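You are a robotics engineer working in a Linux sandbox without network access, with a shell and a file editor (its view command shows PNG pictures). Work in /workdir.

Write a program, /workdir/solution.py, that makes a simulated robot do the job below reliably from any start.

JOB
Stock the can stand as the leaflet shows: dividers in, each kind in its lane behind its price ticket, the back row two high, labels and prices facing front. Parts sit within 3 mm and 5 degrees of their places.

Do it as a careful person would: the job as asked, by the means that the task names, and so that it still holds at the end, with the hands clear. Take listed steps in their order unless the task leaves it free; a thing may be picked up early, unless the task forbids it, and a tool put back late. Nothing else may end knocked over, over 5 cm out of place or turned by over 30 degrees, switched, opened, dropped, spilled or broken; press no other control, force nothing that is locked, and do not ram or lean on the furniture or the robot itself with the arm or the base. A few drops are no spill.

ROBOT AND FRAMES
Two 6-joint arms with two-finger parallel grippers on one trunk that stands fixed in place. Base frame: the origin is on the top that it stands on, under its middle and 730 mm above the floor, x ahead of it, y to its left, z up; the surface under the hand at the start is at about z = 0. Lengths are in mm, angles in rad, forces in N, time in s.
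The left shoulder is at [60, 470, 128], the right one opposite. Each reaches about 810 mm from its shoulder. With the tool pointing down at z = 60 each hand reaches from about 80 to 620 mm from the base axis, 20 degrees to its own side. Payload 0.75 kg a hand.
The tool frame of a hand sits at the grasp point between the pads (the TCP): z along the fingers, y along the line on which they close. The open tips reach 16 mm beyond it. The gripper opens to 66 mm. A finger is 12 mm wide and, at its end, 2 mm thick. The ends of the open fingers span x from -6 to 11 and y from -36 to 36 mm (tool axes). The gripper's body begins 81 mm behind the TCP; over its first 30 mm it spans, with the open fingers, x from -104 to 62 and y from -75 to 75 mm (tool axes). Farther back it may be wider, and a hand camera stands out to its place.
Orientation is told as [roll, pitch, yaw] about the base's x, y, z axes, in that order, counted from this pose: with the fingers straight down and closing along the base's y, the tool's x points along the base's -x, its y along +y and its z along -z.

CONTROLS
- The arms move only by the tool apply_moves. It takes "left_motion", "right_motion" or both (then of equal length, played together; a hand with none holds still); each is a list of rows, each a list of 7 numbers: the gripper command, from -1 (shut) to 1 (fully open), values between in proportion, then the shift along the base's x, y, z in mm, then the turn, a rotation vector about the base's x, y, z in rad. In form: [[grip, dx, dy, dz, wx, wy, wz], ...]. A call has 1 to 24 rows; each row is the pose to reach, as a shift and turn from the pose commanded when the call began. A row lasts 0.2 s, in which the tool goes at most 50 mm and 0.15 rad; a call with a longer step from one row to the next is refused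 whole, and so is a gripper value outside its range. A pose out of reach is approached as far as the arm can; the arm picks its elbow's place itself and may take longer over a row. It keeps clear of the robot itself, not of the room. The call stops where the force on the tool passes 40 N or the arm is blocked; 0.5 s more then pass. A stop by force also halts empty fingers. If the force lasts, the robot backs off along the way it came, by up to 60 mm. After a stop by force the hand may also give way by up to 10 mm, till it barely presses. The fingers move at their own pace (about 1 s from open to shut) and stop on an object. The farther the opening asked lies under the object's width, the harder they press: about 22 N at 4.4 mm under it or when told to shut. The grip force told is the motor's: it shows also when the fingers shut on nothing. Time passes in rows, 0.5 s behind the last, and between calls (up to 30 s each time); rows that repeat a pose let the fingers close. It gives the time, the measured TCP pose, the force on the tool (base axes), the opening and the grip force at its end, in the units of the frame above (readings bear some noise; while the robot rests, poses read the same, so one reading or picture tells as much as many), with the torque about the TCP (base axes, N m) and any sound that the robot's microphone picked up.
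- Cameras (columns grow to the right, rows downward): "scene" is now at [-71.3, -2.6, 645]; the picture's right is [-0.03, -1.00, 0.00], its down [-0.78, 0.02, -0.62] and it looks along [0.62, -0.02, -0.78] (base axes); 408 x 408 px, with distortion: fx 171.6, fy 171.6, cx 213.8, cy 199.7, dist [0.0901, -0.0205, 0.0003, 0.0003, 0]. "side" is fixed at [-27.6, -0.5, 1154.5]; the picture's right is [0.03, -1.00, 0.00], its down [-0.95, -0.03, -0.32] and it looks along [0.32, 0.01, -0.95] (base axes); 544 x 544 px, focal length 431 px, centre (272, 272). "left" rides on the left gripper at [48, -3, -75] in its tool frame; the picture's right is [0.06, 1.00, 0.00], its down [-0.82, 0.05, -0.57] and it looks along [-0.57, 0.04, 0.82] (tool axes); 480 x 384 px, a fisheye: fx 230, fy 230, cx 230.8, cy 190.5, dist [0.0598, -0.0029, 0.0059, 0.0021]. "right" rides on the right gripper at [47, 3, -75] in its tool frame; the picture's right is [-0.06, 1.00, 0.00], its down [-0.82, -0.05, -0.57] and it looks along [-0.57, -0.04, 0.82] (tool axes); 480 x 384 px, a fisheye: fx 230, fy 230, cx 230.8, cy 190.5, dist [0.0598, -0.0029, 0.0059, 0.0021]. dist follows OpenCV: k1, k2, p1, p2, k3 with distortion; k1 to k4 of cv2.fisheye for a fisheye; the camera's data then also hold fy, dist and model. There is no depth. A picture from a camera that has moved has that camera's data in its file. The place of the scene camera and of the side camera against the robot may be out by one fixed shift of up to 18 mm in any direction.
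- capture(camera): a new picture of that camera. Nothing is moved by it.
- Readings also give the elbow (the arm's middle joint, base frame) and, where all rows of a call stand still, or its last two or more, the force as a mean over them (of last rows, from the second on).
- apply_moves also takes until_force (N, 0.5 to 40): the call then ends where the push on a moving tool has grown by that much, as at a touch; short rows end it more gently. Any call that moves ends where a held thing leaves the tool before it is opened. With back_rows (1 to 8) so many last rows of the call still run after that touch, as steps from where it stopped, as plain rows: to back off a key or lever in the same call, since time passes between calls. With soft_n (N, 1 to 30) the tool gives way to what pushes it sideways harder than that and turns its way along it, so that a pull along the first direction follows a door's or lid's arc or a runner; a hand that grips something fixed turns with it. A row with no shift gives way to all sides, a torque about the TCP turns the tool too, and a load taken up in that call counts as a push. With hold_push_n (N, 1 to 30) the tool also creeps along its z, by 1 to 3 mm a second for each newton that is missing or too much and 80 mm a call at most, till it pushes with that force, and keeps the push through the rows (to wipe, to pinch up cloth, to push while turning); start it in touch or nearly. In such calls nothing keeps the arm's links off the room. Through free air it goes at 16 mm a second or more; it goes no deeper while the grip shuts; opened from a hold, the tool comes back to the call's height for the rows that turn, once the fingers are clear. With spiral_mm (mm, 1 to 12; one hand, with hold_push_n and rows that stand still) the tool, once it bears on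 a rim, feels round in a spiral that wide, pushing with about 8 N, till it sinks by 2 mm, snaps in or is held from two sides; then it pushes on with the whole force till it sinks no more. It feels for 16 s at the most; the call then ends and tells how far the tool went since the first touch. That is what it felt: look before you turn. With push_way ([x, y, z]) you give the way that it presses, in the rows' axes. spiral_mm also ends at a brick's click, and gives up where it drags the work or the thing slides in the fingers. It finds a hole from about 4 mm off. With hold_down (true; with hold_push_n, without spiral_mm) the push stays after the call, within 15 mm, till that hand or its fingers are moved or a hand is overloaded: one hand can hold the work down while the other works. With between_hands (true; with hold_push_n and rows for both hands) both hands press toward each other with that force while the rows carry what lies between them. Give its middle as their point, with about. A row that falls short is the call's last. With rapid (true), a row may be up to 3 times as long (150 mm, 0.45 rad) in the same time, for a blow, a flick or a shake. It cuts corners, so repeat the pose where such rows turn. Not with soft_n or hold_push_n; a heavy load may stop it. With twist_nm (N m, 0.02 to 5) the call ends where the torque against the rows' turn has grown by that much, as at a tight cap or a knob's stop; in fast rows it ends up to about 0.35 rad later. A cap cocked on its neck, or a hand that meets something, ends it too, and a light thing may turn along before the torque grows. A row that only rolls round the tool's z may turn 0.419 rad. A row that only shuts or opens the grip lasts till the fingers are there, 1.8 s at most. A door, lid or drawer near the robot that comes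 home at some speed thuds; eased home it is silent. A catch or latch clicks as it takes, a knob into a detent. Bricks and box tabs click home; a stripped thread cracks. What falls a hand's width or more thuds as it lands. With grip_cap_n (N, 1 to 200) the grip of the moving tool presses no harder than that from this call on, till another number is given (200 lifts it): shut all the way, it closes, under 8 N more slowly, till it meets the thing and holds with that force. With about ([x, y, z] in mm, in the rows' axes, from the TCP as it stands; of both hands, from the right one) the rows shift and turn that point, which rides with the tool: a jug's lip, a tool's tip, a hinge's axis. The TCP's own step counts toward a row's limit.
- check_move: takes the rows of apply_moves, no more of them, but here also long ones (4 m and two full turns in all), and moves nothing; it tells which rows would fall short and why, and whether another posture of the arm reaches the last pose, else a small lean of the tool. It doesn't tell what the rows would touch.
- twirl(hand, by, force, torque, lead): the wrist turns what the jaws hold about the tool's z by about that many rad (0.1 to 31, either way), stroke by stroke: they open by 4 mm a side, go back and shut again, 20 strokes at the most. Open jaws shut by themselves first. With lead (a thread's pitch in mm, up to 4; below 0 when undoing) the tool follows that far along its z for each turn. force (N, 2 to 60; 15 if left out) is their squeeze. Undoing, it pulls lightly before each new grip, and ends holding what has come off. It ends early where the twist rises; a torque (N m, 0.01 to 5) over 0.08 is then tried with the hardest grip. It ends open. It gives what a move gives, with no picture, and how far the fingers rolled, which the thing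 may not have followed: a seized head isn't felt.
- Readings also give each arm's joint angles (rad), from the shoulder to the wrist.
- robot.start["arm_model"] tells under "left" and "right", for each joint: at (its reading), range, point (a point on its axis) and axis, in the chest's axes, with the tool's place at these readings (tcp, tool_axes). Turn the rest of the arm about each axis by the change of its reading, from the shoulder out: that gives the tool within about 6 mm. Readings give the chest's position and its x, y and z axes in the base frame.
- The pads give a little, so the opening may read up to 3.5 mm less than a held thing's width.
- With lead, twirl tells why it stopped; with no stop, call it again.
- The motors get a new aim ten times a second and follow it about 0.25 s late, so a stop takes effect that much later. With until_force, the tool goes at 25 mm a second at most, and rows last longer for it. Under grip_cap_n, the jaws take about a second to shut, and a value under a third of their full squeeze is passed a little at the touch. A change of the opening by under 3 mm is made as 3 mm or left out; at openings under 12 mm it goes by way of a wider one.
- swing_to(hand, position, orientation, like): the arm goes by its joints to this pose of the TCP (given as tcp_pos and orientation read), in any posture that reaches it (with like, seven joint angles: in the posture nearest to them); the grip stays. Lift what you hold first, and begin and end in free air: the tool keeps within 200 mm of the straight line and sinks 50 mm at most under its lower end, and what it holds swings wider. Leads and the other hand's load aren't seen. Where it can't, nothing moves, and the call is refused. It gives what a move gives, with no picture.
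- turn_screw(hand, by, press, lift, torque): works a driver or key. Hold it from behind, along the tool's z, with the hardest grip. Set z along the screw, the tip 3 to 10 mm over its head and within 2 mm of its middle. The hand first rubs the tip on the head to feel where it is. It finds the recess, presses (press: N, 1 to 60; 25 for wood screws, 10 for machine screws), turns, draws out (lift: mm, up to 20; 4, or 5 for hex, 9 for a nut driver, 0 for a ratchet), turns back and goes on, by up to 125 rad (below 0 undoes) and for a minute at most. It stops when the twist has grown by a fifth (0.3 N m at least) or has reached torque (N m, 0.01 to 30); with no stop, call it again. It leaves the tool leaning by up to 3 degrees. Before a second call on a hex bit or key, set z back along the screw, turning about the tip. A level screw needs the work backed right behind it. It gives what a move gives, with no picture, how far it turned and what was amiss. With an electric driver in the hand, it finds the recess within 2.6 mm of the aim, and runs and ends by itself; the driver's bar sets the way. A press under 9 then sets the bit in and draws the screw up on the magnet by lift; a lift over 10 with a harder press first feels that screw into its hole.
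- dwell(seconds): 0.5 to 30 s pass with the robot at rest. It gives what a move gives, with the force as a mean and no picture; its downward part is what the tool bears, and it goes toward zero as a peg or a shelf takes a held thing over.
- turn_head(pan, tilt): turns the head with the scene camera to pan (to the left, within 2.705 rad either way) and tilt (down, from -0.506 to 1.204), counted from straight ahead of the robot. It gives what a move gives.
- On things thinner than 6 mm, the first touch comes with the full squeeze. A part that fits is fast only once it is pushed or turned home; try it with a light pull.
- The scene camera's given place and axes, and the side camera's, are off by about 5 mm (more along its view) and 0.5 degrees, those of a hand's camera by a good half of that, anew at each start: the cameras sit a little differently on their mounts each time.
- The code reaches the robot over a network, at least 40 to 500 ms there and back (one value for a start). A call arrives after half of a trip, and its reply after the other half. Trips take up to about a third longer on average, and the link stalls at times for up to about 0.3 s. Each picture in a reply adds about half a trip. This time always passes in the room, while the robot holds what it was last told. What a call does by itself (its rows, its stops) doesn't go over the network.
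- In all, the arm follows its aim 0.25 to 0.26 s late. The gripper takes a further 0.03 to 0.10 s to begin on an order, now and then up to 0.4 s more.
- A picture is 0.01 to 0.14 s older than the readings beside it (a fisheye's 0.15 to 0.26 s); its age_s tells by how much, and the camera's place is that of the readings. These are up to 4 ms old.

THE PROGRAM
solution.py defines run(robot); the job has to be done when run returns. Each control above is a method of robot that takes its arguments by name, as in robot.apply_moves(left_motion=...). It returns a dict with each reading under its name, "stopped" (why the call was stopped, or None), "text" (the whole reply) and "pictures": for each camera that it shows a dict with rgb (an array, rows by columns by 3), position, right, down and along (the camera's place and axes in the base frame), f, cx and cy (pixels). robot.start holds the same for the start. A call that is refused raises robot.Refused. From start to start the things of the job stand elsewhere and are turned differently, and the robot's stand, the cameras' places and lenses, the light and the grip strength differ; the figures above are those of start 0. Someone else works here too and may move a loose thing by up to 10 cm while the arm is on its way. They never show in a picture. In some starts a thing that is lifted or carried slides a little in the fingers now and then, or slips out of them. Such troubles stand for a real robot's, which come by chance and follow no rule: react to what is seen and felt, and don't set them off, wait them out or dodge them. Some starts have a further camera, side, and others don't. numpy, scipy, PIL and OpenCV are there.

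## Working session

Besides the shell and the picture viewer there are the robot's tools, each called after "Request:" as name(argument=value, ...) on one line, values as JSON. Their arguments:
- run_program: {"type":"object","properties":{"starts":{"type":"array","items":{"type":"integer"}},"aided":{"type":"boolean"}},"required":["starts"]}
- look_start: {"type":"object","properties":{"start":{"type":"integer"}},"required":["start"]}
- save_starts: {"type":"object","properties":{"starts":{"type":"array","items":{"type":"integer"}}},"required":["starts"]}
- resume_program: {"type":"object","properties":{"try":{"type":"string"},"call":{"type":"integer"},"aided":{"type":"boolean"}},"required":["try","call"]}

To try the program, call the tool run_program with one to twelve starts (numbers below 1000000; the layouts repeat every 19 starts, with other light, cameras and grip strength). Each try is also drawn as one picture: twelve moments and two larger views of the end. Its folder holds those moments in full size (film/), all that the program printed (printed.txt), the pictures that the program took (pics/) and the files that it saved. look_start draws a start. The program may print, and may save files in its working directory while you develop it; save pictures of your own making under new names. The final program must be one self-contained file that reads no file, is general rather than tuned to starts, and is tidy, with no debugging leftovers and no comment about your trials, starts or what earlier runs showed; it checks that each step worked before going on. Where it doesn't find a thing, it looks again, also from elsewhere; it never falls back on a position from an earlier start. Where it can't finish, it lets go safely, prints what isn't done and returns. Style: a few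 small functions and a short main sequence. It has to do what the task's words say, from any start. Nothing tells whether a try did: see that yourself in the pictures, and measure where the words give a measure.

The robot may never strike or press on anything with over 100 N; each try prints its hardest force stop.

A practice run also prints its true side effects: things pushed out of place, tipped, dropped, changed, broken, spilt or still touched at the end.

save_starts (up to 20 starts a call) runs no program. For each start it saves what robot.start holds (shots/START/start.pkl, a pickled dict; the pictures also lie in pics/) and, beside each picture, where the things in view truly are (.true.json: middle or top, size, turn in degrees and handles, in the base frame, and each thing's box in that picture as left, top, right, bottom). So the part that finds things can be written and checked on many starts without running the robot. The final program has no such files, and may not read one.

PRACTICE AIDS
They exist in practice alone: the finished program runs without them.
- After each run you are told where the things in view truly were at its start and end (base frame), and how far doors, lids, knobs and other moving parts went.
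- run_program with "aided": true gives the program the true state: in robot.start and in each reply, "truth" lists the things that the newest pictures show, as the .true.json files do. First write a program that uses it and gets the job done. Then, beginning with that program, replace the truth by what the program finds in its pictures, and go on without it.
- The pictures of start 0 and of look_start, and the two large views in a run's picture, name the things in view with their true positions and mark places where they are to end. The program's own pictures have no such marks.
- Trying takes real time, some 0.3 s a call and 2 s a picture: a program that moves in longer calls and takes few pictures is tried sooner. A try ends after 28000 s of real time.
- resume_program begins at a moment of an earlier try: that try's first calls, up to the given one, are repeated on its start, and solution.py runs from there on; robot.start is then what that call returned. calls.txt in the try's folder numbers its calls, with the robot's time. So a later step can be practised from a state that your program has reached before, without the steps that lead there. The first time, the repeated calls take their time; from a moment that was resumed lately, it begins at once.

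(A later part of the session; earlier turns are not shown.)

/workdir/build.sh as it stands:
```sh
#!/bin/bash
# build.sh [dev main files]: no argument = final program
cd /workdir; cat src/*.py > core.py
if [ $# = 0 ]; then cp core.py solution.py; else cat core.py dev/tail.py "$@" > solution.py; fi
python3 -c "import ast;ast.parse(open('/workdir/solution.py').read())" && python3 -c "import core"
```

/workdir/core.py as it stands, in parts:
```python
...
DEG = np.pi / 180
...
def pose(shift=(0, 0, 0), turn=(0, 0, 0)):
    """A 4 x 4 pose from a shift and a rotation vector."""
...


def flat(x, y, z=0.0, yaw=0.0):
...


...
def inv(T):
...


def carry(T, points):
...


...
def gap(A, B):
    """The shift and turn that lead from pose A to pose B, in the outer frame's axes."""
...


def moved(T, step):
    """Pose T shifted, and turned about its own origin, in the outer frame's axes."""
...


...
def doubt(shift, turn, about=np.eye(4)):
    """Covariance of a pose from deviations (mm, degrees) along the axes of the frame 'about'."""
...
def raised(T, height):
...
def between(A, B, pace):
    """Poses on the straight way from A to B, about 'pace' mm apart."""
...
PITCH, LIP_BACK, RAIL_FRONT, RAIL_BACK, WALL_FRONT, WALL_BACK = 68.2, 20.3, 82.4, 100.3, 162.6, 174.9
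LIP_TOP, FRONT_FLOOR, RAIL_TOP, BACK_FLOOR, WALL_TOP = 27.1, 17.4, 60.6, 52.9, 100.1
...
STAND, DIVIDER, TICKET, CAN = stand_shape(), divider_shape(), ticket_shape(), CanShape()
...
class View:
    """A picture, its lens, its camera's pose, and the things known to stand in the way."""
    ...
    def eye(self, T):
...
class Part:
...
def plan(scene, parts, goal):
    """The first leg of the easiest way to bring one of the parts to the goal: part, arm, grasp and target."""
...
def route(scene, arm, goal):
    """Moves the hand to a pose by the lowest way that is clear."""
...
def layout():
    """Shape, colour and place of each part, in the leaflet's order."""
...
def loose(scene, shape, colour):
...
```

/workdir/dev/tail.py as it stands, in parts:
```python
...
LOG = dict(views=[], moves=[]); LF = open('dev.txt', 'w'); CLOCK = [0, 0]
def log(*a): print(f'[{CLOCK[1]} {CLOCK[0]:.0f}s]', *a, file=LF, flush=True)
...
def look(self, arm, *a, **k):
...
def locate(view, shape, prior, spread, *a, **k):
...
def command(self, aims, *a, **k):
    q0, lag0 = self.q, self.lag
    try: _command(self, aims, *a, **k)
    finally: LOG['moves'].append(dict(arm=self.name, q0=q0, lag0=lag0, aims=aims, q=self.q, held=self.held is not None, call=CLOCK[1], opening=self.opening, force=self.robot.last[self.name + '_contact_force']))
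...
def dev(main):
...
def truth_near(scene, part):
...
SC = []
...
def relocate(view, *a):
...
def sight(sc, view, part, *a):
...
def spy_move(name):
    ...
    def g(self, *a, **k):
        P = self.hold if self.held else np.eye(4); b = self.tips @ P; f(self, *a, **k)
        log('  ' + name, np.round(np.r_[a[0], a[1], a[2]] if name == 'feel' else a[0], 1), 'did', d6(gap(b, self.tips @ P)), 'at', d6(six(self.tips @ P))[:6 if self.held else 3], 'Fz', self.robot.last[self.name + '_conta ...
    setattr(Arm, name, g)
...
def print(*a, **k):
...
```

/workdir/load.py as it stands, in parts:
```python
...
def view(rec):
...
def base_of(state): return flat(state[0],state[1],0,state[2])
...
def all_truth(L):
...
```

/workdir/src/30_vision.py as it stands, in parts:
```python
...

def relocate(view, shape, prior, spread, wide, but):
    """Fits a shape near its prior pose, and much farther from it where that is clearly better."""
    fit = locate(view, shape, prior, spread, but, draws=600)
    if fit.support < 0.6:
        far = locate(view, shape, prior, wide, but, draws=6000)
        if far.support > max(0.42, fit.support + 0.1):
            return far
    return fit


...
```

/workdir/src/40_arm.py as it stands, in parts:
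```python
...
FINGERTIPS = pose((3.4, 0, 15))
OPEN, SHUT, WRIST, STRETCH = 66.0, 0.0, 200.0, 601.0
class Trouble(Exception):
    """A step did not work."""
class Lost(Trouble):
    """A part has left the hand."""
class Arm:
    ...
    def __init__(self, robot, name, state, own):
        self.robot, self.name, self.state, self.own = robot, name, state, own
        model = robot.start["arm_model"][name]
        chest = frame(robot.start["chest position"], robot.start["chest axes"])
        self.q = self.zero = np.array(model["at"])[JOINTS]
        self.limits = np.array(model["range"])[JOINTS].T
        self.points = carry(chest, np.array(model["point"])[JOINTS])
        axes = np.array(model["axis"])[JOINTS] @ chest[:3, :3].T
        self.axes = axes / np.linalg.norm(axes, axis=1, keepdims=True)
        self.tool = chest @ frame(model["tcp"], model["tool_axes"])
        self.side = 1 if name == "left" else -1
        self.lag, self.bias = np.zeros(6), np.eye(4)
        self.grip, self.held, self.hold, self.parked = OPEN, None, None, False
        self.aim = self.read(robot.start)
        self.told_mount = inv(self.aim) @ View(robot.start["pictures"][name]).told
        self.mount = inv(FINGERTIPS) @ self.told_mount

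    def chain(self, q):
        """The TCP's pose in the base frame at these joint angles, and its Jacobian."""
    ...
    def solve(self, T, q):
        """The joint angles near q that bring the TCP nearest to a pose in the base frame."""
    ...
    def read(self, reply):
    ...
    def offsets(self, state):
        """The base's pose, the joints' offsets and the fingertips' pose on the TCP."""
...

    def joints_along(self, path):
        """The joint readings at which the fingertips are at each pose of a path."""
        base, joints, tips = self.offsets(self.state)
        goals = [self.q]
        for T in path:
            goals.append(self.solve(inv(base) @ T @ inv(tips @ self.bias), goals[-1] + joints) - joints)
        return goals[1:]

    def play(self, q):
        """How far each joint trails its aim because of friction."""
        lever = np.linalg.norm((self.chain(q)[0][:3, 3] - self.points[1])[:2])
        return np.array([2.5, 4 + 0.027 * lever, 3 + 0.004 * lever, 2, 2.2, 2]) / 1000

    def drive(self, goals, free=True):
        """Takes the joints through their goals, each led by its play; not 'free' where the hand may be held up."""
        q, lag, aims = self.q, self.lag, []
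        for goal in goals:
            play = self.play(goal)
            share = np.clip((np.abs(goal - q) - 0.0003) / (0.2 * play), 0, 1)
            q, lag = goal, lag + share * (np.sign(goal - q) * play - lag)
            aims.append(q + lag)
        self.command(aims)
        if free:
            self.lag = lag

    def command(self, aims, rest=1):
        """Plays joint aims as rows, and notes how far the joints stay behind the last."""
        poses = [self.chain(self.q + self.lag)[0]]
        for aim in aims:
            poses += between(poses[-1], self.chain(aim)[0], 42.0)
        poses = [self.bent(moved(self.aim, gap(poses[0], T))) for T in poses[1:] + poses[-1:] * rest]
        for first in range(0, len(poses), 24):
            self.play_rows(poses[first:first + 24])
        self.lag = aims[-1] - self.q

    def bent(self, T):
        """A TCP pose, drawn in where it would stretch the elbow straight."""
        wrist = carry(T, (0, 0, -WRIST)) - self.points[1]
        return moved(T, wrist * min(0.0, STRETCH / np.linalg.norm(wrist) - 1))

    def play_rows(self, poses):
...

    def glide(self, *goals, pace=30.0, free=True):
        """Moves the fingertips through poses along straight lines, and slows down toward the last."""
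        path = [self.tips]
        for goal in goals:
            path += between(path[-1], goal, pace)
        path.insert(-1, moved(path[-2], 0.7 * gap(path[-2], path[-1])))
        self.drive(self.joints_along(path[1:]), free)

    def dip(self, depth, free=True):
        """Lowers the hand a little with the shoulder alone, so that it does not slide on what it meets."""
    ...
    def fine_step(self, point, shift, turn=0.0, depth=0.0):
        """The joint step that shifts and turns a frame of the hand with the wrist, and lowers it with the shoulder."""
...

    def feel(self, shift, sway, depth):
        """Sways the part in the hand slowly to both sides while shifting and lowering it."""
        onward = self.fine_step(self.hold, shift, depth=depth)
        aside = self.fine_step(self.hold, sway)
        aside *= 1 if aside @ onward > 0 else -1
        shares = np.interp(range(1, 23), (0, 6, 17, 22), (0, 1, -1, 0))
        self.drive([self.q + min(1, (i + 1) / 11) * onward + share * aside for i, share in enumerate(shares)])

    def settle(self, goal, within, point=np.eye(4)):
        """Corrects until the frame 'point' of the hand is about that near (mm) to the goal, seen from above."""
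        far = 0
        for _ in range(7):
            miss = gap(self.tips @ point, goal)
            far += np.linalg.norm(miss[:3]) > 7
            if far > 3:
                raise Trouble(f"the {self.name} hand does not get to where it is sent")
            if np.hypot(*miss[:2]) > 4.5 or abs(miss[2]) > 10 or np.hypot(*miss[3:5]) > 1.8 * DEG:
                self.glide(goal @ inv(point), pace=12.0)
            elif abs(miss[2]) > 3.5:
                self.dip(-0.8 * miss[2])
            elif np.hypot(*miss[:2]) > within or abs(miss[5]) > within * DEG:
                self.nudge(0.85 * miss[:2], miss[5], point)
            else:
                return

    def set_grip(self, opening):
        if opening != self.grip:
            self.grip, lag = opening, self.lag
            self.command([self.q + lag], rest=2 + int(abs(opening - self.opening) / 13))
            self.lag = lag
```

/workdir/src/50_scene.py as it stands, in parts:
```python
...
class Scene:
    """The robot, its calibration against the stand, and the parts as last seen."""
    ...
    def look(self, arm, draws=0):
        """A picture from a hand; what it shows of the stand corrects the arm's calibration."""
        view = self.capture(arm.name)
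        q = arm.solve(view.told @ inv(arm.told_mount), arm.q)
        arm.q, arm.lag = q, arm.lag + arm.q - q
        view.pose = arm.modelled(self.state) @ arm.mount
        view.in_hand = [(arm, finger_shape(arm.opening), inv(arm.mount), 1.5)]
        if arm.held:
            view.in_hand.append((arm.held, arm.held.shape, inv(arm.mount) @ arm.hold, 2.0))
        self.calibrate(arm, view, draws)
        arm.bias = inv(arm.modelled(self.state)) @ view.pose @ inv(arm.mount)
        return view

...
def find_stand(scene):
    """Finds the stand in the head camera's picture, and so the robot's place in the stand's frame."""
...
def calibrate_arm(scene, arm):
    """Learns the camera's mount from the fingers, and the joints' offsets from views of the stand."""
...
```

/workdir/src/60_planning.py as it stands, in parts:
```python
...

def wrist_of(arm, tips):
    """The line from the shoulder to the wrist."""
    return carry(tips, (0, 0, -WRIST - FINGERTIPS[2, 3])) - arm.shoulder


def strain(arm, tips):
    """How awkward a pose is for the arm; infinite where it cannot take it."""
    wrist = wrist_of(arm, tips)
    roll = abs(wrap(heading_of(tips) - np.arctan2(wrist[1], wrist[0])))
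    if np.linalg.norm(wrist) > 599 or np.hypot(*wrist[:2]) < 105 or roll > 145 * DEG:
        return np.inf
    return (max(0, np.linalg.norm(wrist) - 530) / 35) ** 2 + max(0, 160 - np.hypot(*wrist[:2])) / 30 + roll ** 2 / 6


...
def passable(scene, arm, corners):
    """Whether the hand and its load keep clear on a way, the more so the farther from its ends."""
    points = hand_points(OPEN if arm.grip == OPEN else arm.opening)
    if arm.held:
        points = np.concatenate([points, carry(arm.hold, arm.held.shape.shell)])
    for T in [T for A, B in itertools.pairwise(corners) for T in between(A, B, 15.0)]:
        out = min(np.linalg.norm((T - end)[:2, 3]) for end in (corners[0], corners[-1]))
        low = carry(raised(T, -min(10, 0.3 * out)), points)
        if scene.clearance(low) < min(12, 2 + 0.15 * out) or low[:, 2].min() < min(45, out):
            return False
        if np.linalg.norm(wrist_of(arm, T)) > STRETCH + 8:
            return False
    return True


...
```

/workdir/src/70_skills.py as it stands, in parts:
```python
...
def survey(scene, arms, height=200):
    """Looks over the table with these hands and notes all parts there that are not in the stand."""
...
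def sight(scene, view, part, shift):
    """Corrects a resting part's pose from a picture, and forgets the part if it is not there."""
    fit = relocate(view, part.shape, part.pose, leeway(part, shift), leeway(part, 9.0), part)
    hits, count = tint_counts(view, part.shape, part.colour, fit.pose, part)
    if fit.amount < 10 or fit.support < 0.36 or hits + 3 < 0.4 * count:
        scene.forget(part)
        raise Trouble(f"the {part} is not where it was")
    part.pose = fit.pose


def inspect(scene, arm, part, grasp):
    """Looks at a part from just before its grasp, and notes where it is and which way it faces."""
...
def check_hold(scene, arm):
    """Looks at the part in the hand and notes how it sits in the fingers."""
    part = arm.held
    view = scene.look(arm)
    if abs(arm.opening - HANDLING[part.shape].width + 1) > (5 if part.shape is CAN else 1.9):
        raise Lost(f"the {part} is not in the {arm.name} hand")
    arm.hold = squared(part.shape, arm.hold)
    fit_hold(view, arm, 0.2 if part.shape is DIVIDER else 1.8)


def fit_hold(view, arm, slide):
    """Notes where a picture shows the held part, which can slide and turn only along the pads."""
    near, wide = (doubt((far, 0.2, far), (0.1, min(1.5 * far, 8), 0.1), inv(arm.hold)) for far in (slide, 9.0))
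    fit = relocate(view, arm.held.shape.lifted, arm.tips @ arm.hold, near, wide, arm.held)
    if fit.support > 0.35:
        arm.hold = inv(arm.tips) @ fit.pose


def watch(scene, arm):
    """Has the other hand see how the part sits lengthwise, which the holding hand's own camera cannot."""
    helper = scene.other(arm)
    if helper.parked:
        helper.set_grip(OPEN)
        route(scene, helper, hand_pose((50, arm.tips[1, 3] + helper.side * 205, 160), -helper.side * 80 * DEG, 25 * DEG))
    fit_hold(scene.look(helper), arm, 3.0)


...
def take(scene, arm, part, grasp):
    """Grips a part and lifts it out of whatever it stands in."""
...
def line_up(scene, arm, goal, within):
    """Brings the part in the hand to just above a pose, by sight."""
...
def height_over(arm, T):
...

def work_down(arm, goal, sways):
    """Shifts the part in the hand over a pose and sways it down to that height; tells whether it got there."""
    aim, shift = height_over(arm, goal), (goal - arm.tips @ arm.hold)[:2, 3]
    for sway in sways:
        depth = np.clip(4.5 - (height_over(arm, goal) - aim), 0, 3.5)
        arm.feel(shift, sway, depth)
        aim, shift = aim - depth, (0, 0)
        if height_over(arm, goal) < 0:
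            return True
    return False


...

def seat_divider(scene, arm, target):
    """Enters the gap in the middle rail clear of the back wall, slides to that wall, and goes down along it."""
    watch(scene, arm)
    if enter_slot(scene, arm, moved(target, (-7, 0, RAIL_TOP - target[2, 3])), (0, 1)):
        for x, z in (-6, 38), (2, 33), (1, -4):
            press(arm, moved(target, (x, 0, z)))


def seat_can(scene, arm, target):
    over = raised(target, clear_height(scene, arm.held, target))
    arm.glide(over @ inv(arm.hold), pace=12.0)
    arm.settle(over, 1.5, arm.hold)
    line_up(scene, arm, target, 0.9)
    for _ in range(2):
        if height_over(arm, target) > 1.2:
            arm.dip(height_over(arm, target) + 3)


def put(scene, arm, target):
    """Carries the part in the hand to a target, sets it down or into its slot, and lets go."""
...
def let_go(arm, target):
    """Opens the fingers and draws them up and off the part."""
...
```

```bash
cd /workdir && python3 - <<'EOF'
def sub(f, a, b):
    s = open(f).read(); assert s.count(a) == 1, (f, a, s.count(a)); open(f, 'w').write(s.replace(a, b))
f = 'src/40_arm.py'
s = open(f).read()
a = s.index('    def joints_along'); b = s.index('    def glide')
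s = s[:a] + '''    def joints_along(self, path):
        """The joint readings at which the fingertips are at each pose of a path, short of a straight elbow."""
        base, joints, tips = self.offsets(self.state)
        goals = [self.q]
        for T in path:
            wrist = self.wrist(T)
            T = moved(T, wrist * min(0.0, STRETCH / np.linalg.norm(wrist) - 1))
            goals.append(self.solve(inv(base) @ T @ inv(tips @ self.bias), goals[-1] + joints) - joints)
        return goals[1:]

    def trail(self, q):
        """How far each joint trails its aim because of the arm's weight, and because of friction."""
        _, upper, lower, twist, wrist, _ = -self.chain(q)[1][2] / 500
        load = bool(self.held and self.held.shape is CAN)
        shoulder = 13.4 * lower + 18.7 * wrist - (31.5 + 3.1 * load) * upper - 3
        weight = 0, shoulder, -(8.6 + 4.3 * load) * lower - 4 * wrist, 12.3 * twist, 9.8 * wrist, 0
        friction = 2.7, max(6, 12 + (16.9 + 2.4 * load) * upper - 13.9 * lower), 7.7, 3.6, 4.5, 3.5
        return np.array([weight, friction]) / 1000

    def drive(self, goals, free=True):
        """Takes the joints through their goals; what they miss by corrects later moves, if the hand is 'free'."""
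        q, lead, aims = self.q, self.aim - self.q - self.trail(self.q)[0], []
        for goal in goals:
            weight, friction = self.trail(goal)
            share = np.clip((np.abs(goal - q) - 0.0003) / (0.2 * friction), 0, 1)
            q, lead = goal, lead + share * (np.sign(goal - q) * friction - lead)
            aims.append(q + weight + lead)
        self.command(aims)
        if free:
            self.aim = self.aim + 0.6 * np.clip(self.q - q, -self.slack, self.slack)
            self.slack = max(0.008, 0.7 * self.slack)

    def command(self, aims, rest=1):
        """Plays joint aims as rows."""
        poses = [self.chain(self.aim)[0]]
        for aim in aims:
            poses += between(poses[-1], self.chain(aim)[0], 48.0)
        poses += poses[-1:] * rest
        self.aim = aims[-1]
        for first in range(0, len(poses) - 1, 24):
            self.play([gap(poses[first], T) for T in poses[first + 1:first + 25]])

    def play(self, steps, **options):
        rows = [[self.grip / 33 - 1, *map(float, step)] for step in steps]
        reply = self.robot.apply_moves(**{self.name + "_motion": rows}, **options)
        self.read(reply)
        stopped = reply["stopped"] or ""
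        if stopped:
            self.aim, self.slack = self.q + self.trail(self.q)[0], 0.1
        if self.held and (self.opening < 1.0 or "left the tool" in stopped):
            raise Lost(f"the {self.held} has left the {self.name} hand")
        if stopped:
            raise Trouble(f"the {self.name} arm was {stopped}")

''' + s[b:]
open(f, 'w').write(s)
sub(f, '''        self.lag, self.bias = np.zeros(6), np.eye(4)
''', '''        self.slack, self.bias = 0.1, np.eye(4)
''')
sub(f, '''        self.aim = self.read(robot.start)
        self.told_mount = inv(self.aim) @ View(robot.start["pictures"][name]).told
''', '''        self.told_mount = inv(self.read(robot.start)) @ View(robot.start["pictures"][name]).told
        self.aim = self.q + self.trail(self.q)[0]
''')
sub(f, '''    def joints_along''', '''    def wrist(self, tips):
        """The line from the shoulder to the wrist when the fingertips are at this pose."""
        return carry(tips, (0, 0, -WRIST - FINGERTIPS[2, 3])) - self.shoulder

    def joints_along''')
sub(f, '''            self.grip, lag = opening, self.lag
            self.command([self.q + lag], rest=2 + int(abs(opening - self.opening) / 13))
            self.lag = lag
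''', '''            self.grip = opening
            self.command([self.aim], rest=2 + int(abs(opening - self.opening) / 13))
''')
sub(f, '''for i, share in enumerate(shares)])''', '''for i, share in enumerate(shares)], False)''')
f = 'src/50_scene.py'
sub(f, '''        q = arm.solve(view.told @ inv(arm.told_mount), arm.q)
        arm.q, arm.lag = q, arm.lag + arm.q - q
''', '''        arm.q = arm.solve(view.told @ inv(arm.told_mount), arm.q)
''')
f = 'src/60_planning.py'
sub(f, '''def wrist_of(arm, tips):
    """The line from the shoulder to the wrist."""
    return carry(tips, (0, 0, -WRIST - FINGERTIPS[2, 3])) - arm.shoulder


''', '')
sub(f, 'wrist = wrist_of(arm, tips)', 'wrist = arm.wrist(tips)')
sub(f, 'wrist_of(arm, T)', 'arm.wrist(T)')
f = 'dev/tail.py'
sub(f, 'q0, lag0 = self.q, self.lag', 'q0, lag0 = self.q, self.aim - self.q')
EOF
./build.sh dev/m2.py; cat > t35.py <<'EOF'
# lower can measured from the holding hand's views
from load import *
import sys
out={}
for run in sorted(glob.glob('runs/018_start*')):
    L=load(run); base=base_of(L['state']); done=set()
    for r in L['views']:
        if not r.get('held') or r['held'][0]!='CAN' or 'mount' not in r: continue
        f=[f for f in r['fits'] if f['shape']=='CAN'][-1]; P=f['pose']; v=view(r)
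        lows=[a for a in v.around if a[1] is CAN and np.linalg.norm((a[2]-P)[:2,3])<8 and a[2][2,3]<60]
        if not lows or P[2,3]<140: continue
        key,_,T,_=lows[0]; kind='over' if P[2,3]>153 else 'near'
        if (key[0],kind) in done: continue
        done.add((key[0],kind))
        ts=[carry(base,t['centre']) for t in r['truth'] if 'can' in t['name']]
        tl=[t for t in ts if np.linalg.norm(t-carry(T,(0,0,44)))<8]; tu=[t for t in ts if np.linalg.norm(t-carry(P,(0,0,44)))<8]
        if not tl: continue
        g=locate(v,CAN,T,doubt((1.5,1.5,.3),(.1,.1,.05)),key,300)
        c=v.pose[:3,3]; d=(T[:2,3]-c[:2]); d/=np.linalg.norm(d); R=np.array([d,[-d[1],d[0]]])
        out.setdefault(kind+' inspect',[]).append(R@(T[:2,3]-tl[0][:2])); out.setdefault(kind+' fresh',[]).append(np.r_[R@(g.pose[:2,3]-tl[0][:2]),g.support,g.amount])
        if tu: out.setdefault(kind+' held',[]).append(np.r_[R@(carry(P,(0,0,44))-tu[0])[:2],(carry(P,(0,0,44))-tu[0])[2]])
np.set_printoptions(precision=2)
for k,x in out.items(): print(k,len(x),np.mean(x,0),np.std(x,0))
EOF
OMP_NUM_THREADS=1 python3 t35.py
```

```text
Traceback (most recent call last):
  File "/workdir/t35.py", line 9, in <module>
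    f=[f for f in r['fits'] if f['shape']=='CAN'][-1]; P=f['pose']; v=view(r)
      ~~~~~~~~~~~~~~~~~~~~~~~~~~~~~~~~~~~~~~~~~~~^^^^
IndexError: list index out of range
```

```bash
cd /workdir && sed -i "s/if not r.get('held') or r\['held'\]\[0\]!='CAN' or 'mount' not in r: continue/if not r.get('held') or r['held'][0]!='CAN' or 'mount' not in r or not [f for f in r['fits'] if f['shape']=='CAN']: continue/" t35.py && OMP_NUM_THREADS=1 python3 t35.py
```

```text
near inspect 23 [ 1.04 -0.04] [2.4  2.67]
near fresh 23 [ 0.75  0.22  0.74 37.5 ] [2.13 2.47 0.07 7.34]
near held 12 [0.62 0.19 0.29] [1.88 2.79 0.35]
over inspect 17 [ 1.49 -0.52] [2.71 2.84]
over fresh 17 [ 1.28 -0.22  0.7  40.34] [2.38 2.9  0.11 8.03]
over held 12 [ 0.63 -0.25  0.5 ] [1.57 2.82 1.01]
```

```bash
cd /workdir && cat >> load.py <<'EOF'
def true_base(L):
    """base->stand from the true places of seated dividers/tickets"""
    b=base_of(L['state']); xs,ys=[],[]
    for t in all_truth(L):
        c=carry(b,t['centre'])
        if t['name']=='divider' and t['foot_top_z'][0]==8 and t['tilt']==0 and abs(c[0]-91)<9 and abs(c[1])<80:
            ys.append(t['centre'][1]-round(c[1]/PITCH)*PITCH); xs.append(t['centre'][0]-92)
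    return flat(-max(xs),-np.median(ys))
EOF
sed -i "s/base=base_of(L\['state'\])/base=true_base(L)/" t35.py; OMP_NUM_THREADS=1 python3 t35.py
```

```text
near inspect 23 [ 0.54 -0.09] [0.91 1.27]
near fresh 23 [ 0.25  0.17  0.74 37.5 ] [0.69 0.42 0.07 7.34]
near held 12 [0.27 0.1  0.29] [0.47 0.27 0.35]
over inspect 17 [ 1.14 -0.32] [1.46 0.85]
over fresh 17 [ 0.94 -0.02  0.7  40.34] [1.4  0.8  0.11 8.03]
over held 12 [-0.08 -0.07  0.5 ] [0.81 0.44 1.01]
```

```bash
cd /workdir && python3 - <<'EOF'
def sub(f, a, b):
    s = open(f).read(); assert s.count(a) == 1, (f, a, s.count(a)); open(f, 'w').write(s.replace(a, b))
f = 'src/40_arm.py'
s = open(f).read()
a = s.index('    def feel'); b = s.index('    def settle')
s = s[:a] + '''    def feel(self, shift, sway, depth):
        """Shifts and lowers the part in the hand, and meanwhile takes it slowly along a swaying path."""
        shares = np.minimum(1, np.arange(1, len(sway) + 1) / 9)
        steps = [self.fine_step(self.hold, share * shift + aside, depth=share * depth) for share, aside in zip(shares, sway)]
        self.drive([self.q + step for step in steps], free=False)

''' + s[b:]
open(f, 'w').write(s)
f = 'src/30_vision.py'
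sub(f, '''def relocate(view, shape, prior, spread, wide, but):
    """Fits a shape near its prior pose, and much farther from it where that is clearly better."""
    fit = locate(view, shape, prior, spread, but, draws=600)
    if fit.support < 0.6:''', '''def relocate(view, shape, prior, spread, wide, but, good=0.55):
    """Fits a shape near its prior pose; where that is not good, also much farther from it."""
    fit = locate(view, shape, prior, spread, but, draws=600)
    if fit.support < good:''')
f = 'src/70_skills.py'
sub(f, 'fit.support < 0.36 or hits + 3 < 0.4 * count:', 'fit.support < (0.36 if hits + 3 > 0.4 * count else 0.58):')
sub(f, '''    fit_hold(view, arm, 0.2 if part.shape is DIVIDER else 1.8)
''', '''    fit_hold(view, arm, *((0.2, 0.37) if part.shape is DIVIDER else (1.8, 0.48)))
    return view
''')
sub(f, 'def fit_hold(view, arm, slide):', 'def fit_hold(view, arm, slide, good):')
sub(f, 'near, wide, arm.held)', 'near, wide, arm.held, good)')
sub(f, 'fit_hold(scene.look(helper), arm, 3.0)', 'fit_hold(scene.look(helper), arm, 3.0, 0.6)')
s = open(f).read()
a = s.index('def work_down'); b = s.index('def seat_divider')
s = s[:a] + '''def to_and_fro(way, reaches):
    return [np.outer(np.interp(range(1, 23), (0, 6, 17, 22), (0, reach, -reach, 0)), way) for reach in reaches]


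def circles(radii):
    turn, rise = np.arange(23) * 0.42, np.interp(range(23), (0, 4, 19, 22), (0.3, 1, 1, 0))
    return [radius * rise[:, None] * np.column_stack([np.cos(turn), np.sin(turn)]) for radius in radii]


def work_down(arm, goal, sways, depth=4.0):
    """Shifts the part in the hand over a pose and sways it down to that height; tells whether it got there."""
    shift = (goal - arm.tips @ arm.hold)[:2, 3]
    for sway in sways:
        arm.feel(shift, sway * (1 if sway[0] @ shift >= 0 else -1), depth)
        shift = np.zeros(2)
        if height_over(arm, goal) < 0:
            return True
    return False


def enter_slot(scene, arm, rim, across):
    """Lowers the part onto the mouth of its slot and feels to both sides; tells whether it sank in."""
    line_up(scene, arm, rim, 1.0)
    arm.dip(max(2.5, height_over(arm, rim) - 1.5))
    return work_down(arm, raised(rim, -3.2), to_and_fro(across, (1.5, 1.5, 2.2, 3.0, 3.5)))


def seat_ticket(scene, arm, target):
    """Enters the slot with the nearer corner first, and works the ticket down along the slot's nearer end."""
    near = np.sign(arm.shoulder[1])
    corner = pose((0, 25 * near, 0))
    tipped = target @ corner @ pose(turn=(-7 * DEG * near, 0, 0)) @ inv(corner)
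    if enter_slot(scene, arm, moved(tipped, (0, -3 * near, LIP_TOP - target[2, 3])), (1, 0)):
        work_down(arm, moved(target, (0, 2 * near, 6)), to_and_fro((0, 1), (1.0, 1.0, 1.5, 2.0, 2.5)))


''' + s[b:]
s = s.replace('arm.dip(height_over(arm, target) + 3)', 'arm.dip(height_over(arm, target) + 2, free=False)')
open(f, 'w').write(s)
f = 'dev/tail.py'
sub(f, "np.round(np.r_[a[0], a[1], a[2]] if", "np.round(np.r_[a[0], np.abs(a[1]).max(), a[2]] if")
EOF
cat > dev/m3.py <<'EOF'
def main(robot):
    scene = Scene(robot); SC.append(scene); find_stand(scene)
    for arm in scene.arms: calibrate_arm(scene, arm)
    survey(scene, scene.arms); L = layout(); rng = np.random.default_rng(int(abs(robot.start['right_tcp_pos'][0]) * 10))
    try:
        for lane in 0, 1, 3:
            shape, colour, place = L[7 + lane]; log('=====', colour)
            part, arm, grasp, target = plan(scene, loose(scene, shape, colour), place)
            inspect(scene, arm, part, grasp); take(scene, arm, part, grasp); put(scene, arm, target); inspect(scene, arm, part, grasp)
            lower = part; lower.placed = True; top = raised(place, 88)
            if target is not place: continue
            part, arm, grasp, target = plan(scene, loose(scene, shape, colour), top)
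            inspect(scene, arm, part, grasp); take(scene, arm, part, grasp)
            if target is not top: put(scene, arm, target); continue
            route(scene, arm, raised(top, 22) @ inv(arm.hold)); check_hold(scene, arm)
            for trial in range(9):
                rim = flat(*lower.pose[:2, 3], 141)
                arm.glide(raised(rim, 7) @ inv(arm.hold), pace=12.0); view = check_hold(scene, arm); sight(scene, view, lower, 1.5)
                rim = flat(*lower.pose[:2, 3], 141); aim = moved(rim, (*rng.normal(0, 0.8, 2), 0))
                arm.settle(raised(aim, 6), 1.0, arm.hold); arm.dip(max(2.5, height_over(arm, rim) - 1.0))
                off, c, method = (arm.tips @ arm.hold - rim)[:3, 3], CLOCK[1], trial % 3
                if method == 0:
                    try: arm.play([np.zeros(6)] * 3, hold_push_n=5, spiral_mm=4, push_way=[0, 0, -1])
                    except Lost: raise
                    except Trouble as t: log('T', t)
                    log('SAID', [l for l in robot.last['text'].split('\n') if not l.startswith(('left_', 'right_', 'chest', 'head', 'clock')) and 'allow a turn' not in l])
                    w, f = arm.trail(arm.q); arm.aim, arm.slack = arm.q + w + f * (0, 1, 0, 0, 0, 0), 0.1
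                else: work_down(arm, raised(aim, -2.2), circles((1.2, 2.0, 2.8, 2.0, 3.4)), (0, 3.0, 5.5)[method])
                n = CLOCK[1] - c; end = (arm.tips @ arm.hold - rim)[:3, 3]; view = check_hold(scene, arm); end2 = (arm.tips @ arm.hold - rim)[:3, 3]
                log('TRIAL', colour, 'ABC'[method], 'from', off, 'to', end, 'seen', end2, 'calls', n, truth_near(scene, Part(CAN, '', arm.tips @ arm.hold)), truth_near(scene, lower))
                if trial < 8: arm.glide(raised(arm.tips, 18), pace=12.0)
            let_go(arm, raised(top, -4)); part.placed = True
    finally:
        LOG['state'] = scene.state
run = dev(main)
EOF
./build.sh dev/m3.py
```

```text
(no output)
```

Request:
run_program(starts=[1,4,8,11], aided=true)

```text
start 1: the program crashed; ended at 491 s after 204 calls; force stops 0; side effects: none; picture: runs/019_start1/film.png
truly, at the start (base frame, mm): divider middle [371.0, 228.0, 52.0], turned -79.0 degrees; divider middle [377.0, 201.0, 52.0], turned -79.0 degrees; divider middle [382.0, 173.0, 52.0], turned -79.0 degrees; blue price ticket middle [284.0, -231.0, 27.0], turned -102.0 degrees; yellow price ticket middle [206.0, -214.0, 27.0], turned -102.0 degrees; red price ticket middle [323.0, -239.0, 27.0], turned -102.0 degrees; green price ticket middle [245.0, -223.0, 27.0], turned -102.0 degrees; herring can middle [249.0, 425.0, 48.0], turned -63.0 degrees; pineapple can middle [241.0, -489.0, 48.0], turned -50.0 degrees; tomato paste can middle [322.0, 333.0, 48.0], turned -95.0 degrees; baked beans can middle [323.0, -480.0, 48.0], turned -107.0 degrees; herring can middle [405.0, 324.0, 48.0], turned -145.0 degrees; pineapple can middle [396.0, -388.0, 48.0], turned -96.0 degrees; tomato paste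 can middle [331.0, 416.0, 48.0], turned -106.0 degrees; baked beans can middle [406.0, -470.0, 48.0], turned -133.0 degrees; herring can middle [414.0, 406.0, 48.0], turned -146.0 degrees
truly, at the end (base frame, mm): divider middle [371.0, 228.0, 52.0], turned -79.0 degrees; divider middle [377.0, 201.0, 52.0], turned -79.0 degrees; divider middle [382.0, 173.0, 52.0], turned -79.0 degrees; blue price ticket middle [284.0, -231.0, 27.0], turned -102.0 degrees; yellow price ticket middle [206.0, -214.0, 27.0], turned -102.0 degrees; red price ticket middle [323.0, -239.0, 27.0], turned -102.0 degrees; green price ticket middle [245.0, -223.0, 27.0], turned -102.0 degrees; herring can middle [249.0, 425.0, 48.0], turned -63.0 degrees; pineapple can middle [428.0, 4.0, 97.0], turned -93.0 degrees; tomato paste can middle [322.0, 333.0, 48.0], turned -95.0 degrees; baked beans can middle [323.0, -480.0, 48.0], turned -107.0 degrees; herring can middle [429.0, 73.0, 97.0], turned -93.0 degrees; pineapple can middle [396.0, -388.0, 48.0], turned -96.0 degrees; tomato paste can middle [331.0, 415.0, 48.0], turned -106.0 degrees; baked beans can middle [406.0, -470.0, 48.0], turned -133.0 degrees; herring can middle [430.0, 73.0, 181.0], turned -93.0 degrees
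Traceback (most recent call last):
  File "solution.py", line 1393, in run
    try: main(Spy(robot))
         ~~~~^^^^^^^^^^^^
  File "solution.py", line 1458, in main
    route(scene, arm, raised(top, 22) @ inv(arm.hold)); check_hold(scene, arm)
    ~~~~~^^^^^^^^^^^^^^^^^^^^^^^^^^^^^^^^^^^^^^^^^^^^^
  File "solution.py", line 1044, in route
    return arm.glide(*ways or [goal])
           ~~~~~~~~~^^^^^^^^^^^^^^^^^
  File "solution.py", line 1388, in glide
    _glide(self, *goals, **k); log('  glide', self.name, goals[-1][:3, 3], 'miss', d6(gap(goals[-1], self.tips)), 'op %.1f' % self.opening, 'F', self.robot.last[self.name + '_contact_force'])
    ~~~~~~^^^^^^^^^^^^^^^^^^^
  File "solution.py", line 793, in glide
    self.drive(self.joints_along(path[1:]), free)
    ~~~~~~~~~~^^^^^^^^^^^^^^^^^^^^^^^^^^^^^^^^^^^
  File "solution.py", line 760, in drive
    self.command(aims)
    ~~~~~~~~~~~~^^^^^^
  File "solution.py", line 1384, in command
    try: _command(self, aims, *a, **k)
         ~~~~~~~~^^^^^^^^^^^^^^^^^^^^^
  File "solution.py", line 773, in command
    self.play([gap(poses[first], T) for T in poses[first + 1:first + 25]])
    ~~~~~~~~~^^^^^^^^^^^^^^^^^^^^^^^^^^^^^^^^^^^^^^^^^^^^^^^^^^^^^^^^^^^^^
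  File "solution.py", line 783, in play
    raise Lost(f"the {self.held} has left the {self.name} hand")
<run_path>.Lost: the yellow can has left the right hand

start 4: the program crashed; ended at 855 s after 370 calls; force stops 0; side effects: cs beans high is still touched; picture: runs/019_start4/film.png
truly, at the start (base frame, mm): divider middle [396.0, 179.0, 52.0], turned -95.0 degrees; divider middle [393.0, 151.0, 52.0], turned -95.0 degrees; divider middle [391.0, 123.0, 52.0], turned -95.0 degrees; blue price ticket middle [284.0, -292.0, 27.0], turned -93.0 degrees; yellow price ticket middle [204.0, -288.0, 27.0], turned -93.0 degrees; red price ticket middle [324.0, -294.0, 27.0], turned -93.0 degrees; green price ticket middle [244.0, -290.0, 27.0], turned -93.0 degrees; herring can middle [243.0, 390.0, 48.0], turned -73.0 degrees; pineapple can middle [421.0, -495.0, 48.0], turned -59.0 degrees; tomato paste can middle [299.0, 287.0, 48.0], turned -105.0 degrees; baked beans can middle [504.0, -500.0, 48.0], turned -117.0 degrees; herring can middle [378.0, 264.0, 48.0], turned -156.0 degrees; pineapple can middle [592.0, -421.0, 48.0], turned -106.0 degrees; tomato paste can middle [322.0, 367.0, 48.0], turned -117.0 degrees; baked beans can middle [587.0, -504.0, 48.0], turned -143.0 degrees; herring can middle [402.0, 343.0, 48.0], turned -156.0 degrees
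truly, at the end (base frame, mm): divider middle [396.0, 179.0, 52.0], turned -95.0 degrees; divider middle [393.0, 151.0, 52.0], turned -95.0 degrees; divider middle [391.0, 123.0, 52.0], turned -95.0 degrees; blue price ticket middle [284.0, -292.0, 27.0], turned -93.0 degrees; yellow price ticket middle [204.0, -288.0, 27.0], turned -93.0 degrees; red price ticket middle [324.0, -294.0, 27.0], turned -93.0 degrees; green price ticket middle [244.0, -290.0, 27.0], turned -93.0 degrees; herring can middle [243.0, 390.0, 48.0], turned -73.0 degrees; pineapple can middle [428.0, -49.0, 97.0], turned -93.0 degrees; tomato paste can middle [299.0, 287.0, 48.0], turned -105.0 degrees; baked beans can middle [429.0, -177.0, 97.0], turned -83.0 degrees; herring can middle [429.0, 12.0, 97.0], turned -84.0 degrees; pineapple can middle [592.0, -421.0, 48.0], turned -106.0 degrees; tomato paste can middle [322.0, 367.0, 48.0], turned -117.0 degrees; baked beans can middle [587.0, -504.0, 48.0], turned -143.0 degrees; herring can middle [430.0, 13.0, 181.0], turned -87.0 degrees
Traceback (most recent call last):
  File "solution.py", line 1393, in run
    try: main(Spy(robot))
         ~~~~^^^^^^^^^^^^
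  File "solution.py", line 1461, in main
    arm.glide(raised(rim, 7) @ inv(arm.hold), pace=12.0); view = check_hold(scene, arm); sight(scene, view, lower, 1.5)
                                                                                         ~~~~~^^^^^^^^^^^^^^^^^^^^^^^^^
  File "solution.py", line 1420, in sight
    try: _sight0(sc, view, part, *a); ok = True
         ~~~~~~~^^^^^^^^^^^^^^^^^^^^
  File "solution.py", line 1103, in sight
    raise Trouble(f"the {part} is not where it was")
<run_path>.Trouble: the green can is not where it was

start 8: the program ran to its end; ended at 1144 s after 462 calls; force stops 0; side effects: none; picture: runs/019_start8/film.png
truly, at the start (base frame, mm): divider middle [393.0, 223.0, 52.0], turned -86.0 degrees; divider middle [395.0, 195.0, 52.0], turned -86.0 degrees; divider middle [396.0, 167.0, 52.0], turned -86.0 degrees; blue price ticket middle [404.0, -236.0, 27.0], turned -81.0 degrees; yellow price ticket middle [325.0, -249.0, 27.0], turned -81.0 degrees; red price ticket middle [443.0, -230.0, 27.0], turned -81.0 degrees; green price ticket middle [364.0, -242.0, 27.0], turned -81.0 degrees; herring can middle [295.0, 435.0, 48.0], turned -74.0 degrees; pineapple can middle [253.0, -491.0, 48.0], turned -57.0 degrees; tomato paste can middle [350.0, 332.0, 48.0], turned -105.0 degrees; baked beans can middle [336.0, -492.0, 48.0], turned -115.0 degrees; herring can middle [429.0, 307.0, 48.0], turned -156.0 degrees; pineapple can middle [421.0, -411.0, 48.0], turned -104.0 degrees; tomato paste can middle [374.0, 411.0, 48.0], turned -117.0 degrees; baked beans can middle [419.0, -494.0, 48.0], turned -141.0 degrees; herring can middle [454.0, 387.0, 48.0], turned -157.0 degrees
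truly, at the end (base frame, mm): divider middle [393.0, 223.0, 52.0], turned -86.0 degrees; divider middle [395.0, 195.0, 52.0], turned -86.0 degrees; divider middle [396.0, 167.0, 52.0], turned -86.0 degrees; blue price ticket middle [404.0, -236.0, 27.0], turned -81.0 degrees; yellow price ticket middle [325.0, -249.0, 27.0], turned -81.0 degrees; red price ticket middle [443.0, -230.0, 27.0], turned -81.0 degrees; green price ticket middle [364.0, -242.0, 27.0], turned -81.0 degrees; herring can middle [295.0, 435.0, 48.0], turned -74.0 degrees; pineapple can middle [431.0, 9.0, 97.0], turned -91.0 degrees; tomato paste can middle [350.0, 332.0, 48.0], turned -105.0 degrees; baked beans can middle [430.0, -127.0, 97.0], turned -92.0 degrees; herring can middle [425.0, 72.0, 97.0], turned -86.0 degrees; pineapple can middle [421.0, -411.0, 48.0], turned -104.0 degrees; tomato paste can middle [374.0, 411.0, 48.0], turned -117.0 degrees; baked beans can middle [419.0, -494.0, 48.0], turned -141.0 degrees; herring can middle [425.0, 71.0, 181.0], turned -89.0 degrees

start 11: the program crashed; ended at 604 s after 262 calls; force stops 0; side effects: cs pineapple high is still touched; picture: runs/019_start11/film.png
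truly, at the start (base frame, mm): divider middle [400.0, 224.0, 52.0], turned -103.0 degrees; divider middle [393.0, 196.0, 52.0], turned -103.0 degrees; divider middle [387.0, 169.0, 52.0], turned -103.0 degrees; blue price ticket middle [341.0, -261.0, 27.0], turned -84.0 degrees; yellow price ticket middle [262.0, -269.0, 27.0], turned -84.0 degrees; red price ticket middle [381.0, -256.0, 27.0], turned -84.0 degrees; green price ticket middle [302.0, -265.0, 27.0], turned -84.0 degrees; herring can middle [239.0, 437.0, 48.0], turned -72.0 degrees; pineapple can middle [288.0, -475.0, 48.0], turned -48.0 degrees; tomato paste can middle [297.0, 335.0, 48.0], turned -104.0 degrees; baked beans can middle [371.0, -463.0, 48.0], turned -105.0 degrees; herring can middle [377.0, 313.0, 48.0], turned -155.0 degrees; pineapple can middle [441.0, -369.0, 48.0], turned -94.0 degrees; tomato paste can middle [319.0, 415.0, 48.0], turned -116.0 degrees; baked beans can middle [453.0, -451.0, 48.0], turned -132.0 degrees; herring can middle [399.0, 393.0, 48.0], turned -155.0 degrees
truly, at the end (base frame, mm): divider middle [400.0, 224.0, 52.0], turned -103.0 degrees; divider middle [393.0, 196.0, 52.0], turned -103.0 degrees; divider middle [387.0, 169.0, 52.0], turned -103.0 degrees; blue price ticket middle [341.0, -261.0, 27.0], turned -84.0 degrees; yellow price ticket middle [262.0, -269.0, 27.0], turned -84.0 degrees; red price ticket middle [381.0, -256.0, 27.0], turned -84.0 degrees; green price ticket middle [302.0, -265.0, 27.0], turned -84.0 degrees; herring can middle [239.0, 437.0, 48.0], turned -72.0 degrees; pineapple can middle [424.0, 0.0, 97.0], turned -86.0 degrees; tomato paste can middle [297.0, 335.0, 48.0], turned -104.0 degrees; baked beans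 can middle [371.0, -463.0, 48.0], turned -105.0 degrees; herring can middle [427.0, 71.0, 97.0], turned -85.0 degrees; pineapple can middle [441.0, -369.0, 48.0], turned -95.0 degrees; tomato paste can middle [319.0, 415.0, 48.0], turned -116.0 degrees; baked beans can middle [453.0, -451.0, 48.0], turned -132.0 degrees; herring can middle [427.0, 70.0, 181.0], turned -90.0 degrees
Traceback (most recent call last):
  File "solution.py", line 1393, in run
    try: main(Spy(robot))
         ~~~~^^^^^^^^^^^^
  File "solution.py", line 1461, in main
    arm.glide(raised(rim, 7) @ inv(arm.hold), pace=12.0); view = check_hold(scene, arm); sight(scene, view, lower, 1.5)
                                                                                         ~~~~~^^^^^^^^^^^^^^^^^^^^^^^^^
  File "solution.py", line 1420, in sight
    try: _sight0(sc, view, part, *a); ok = True
         ~~~~~~~^^^^^^^^^^^^^^^^^^^^
  File "solution.py", line 1103, in sight
    raise Trouble(f"the {part} is not where it was")
<run_path>.Trouble: the yellow can is not where it was
```

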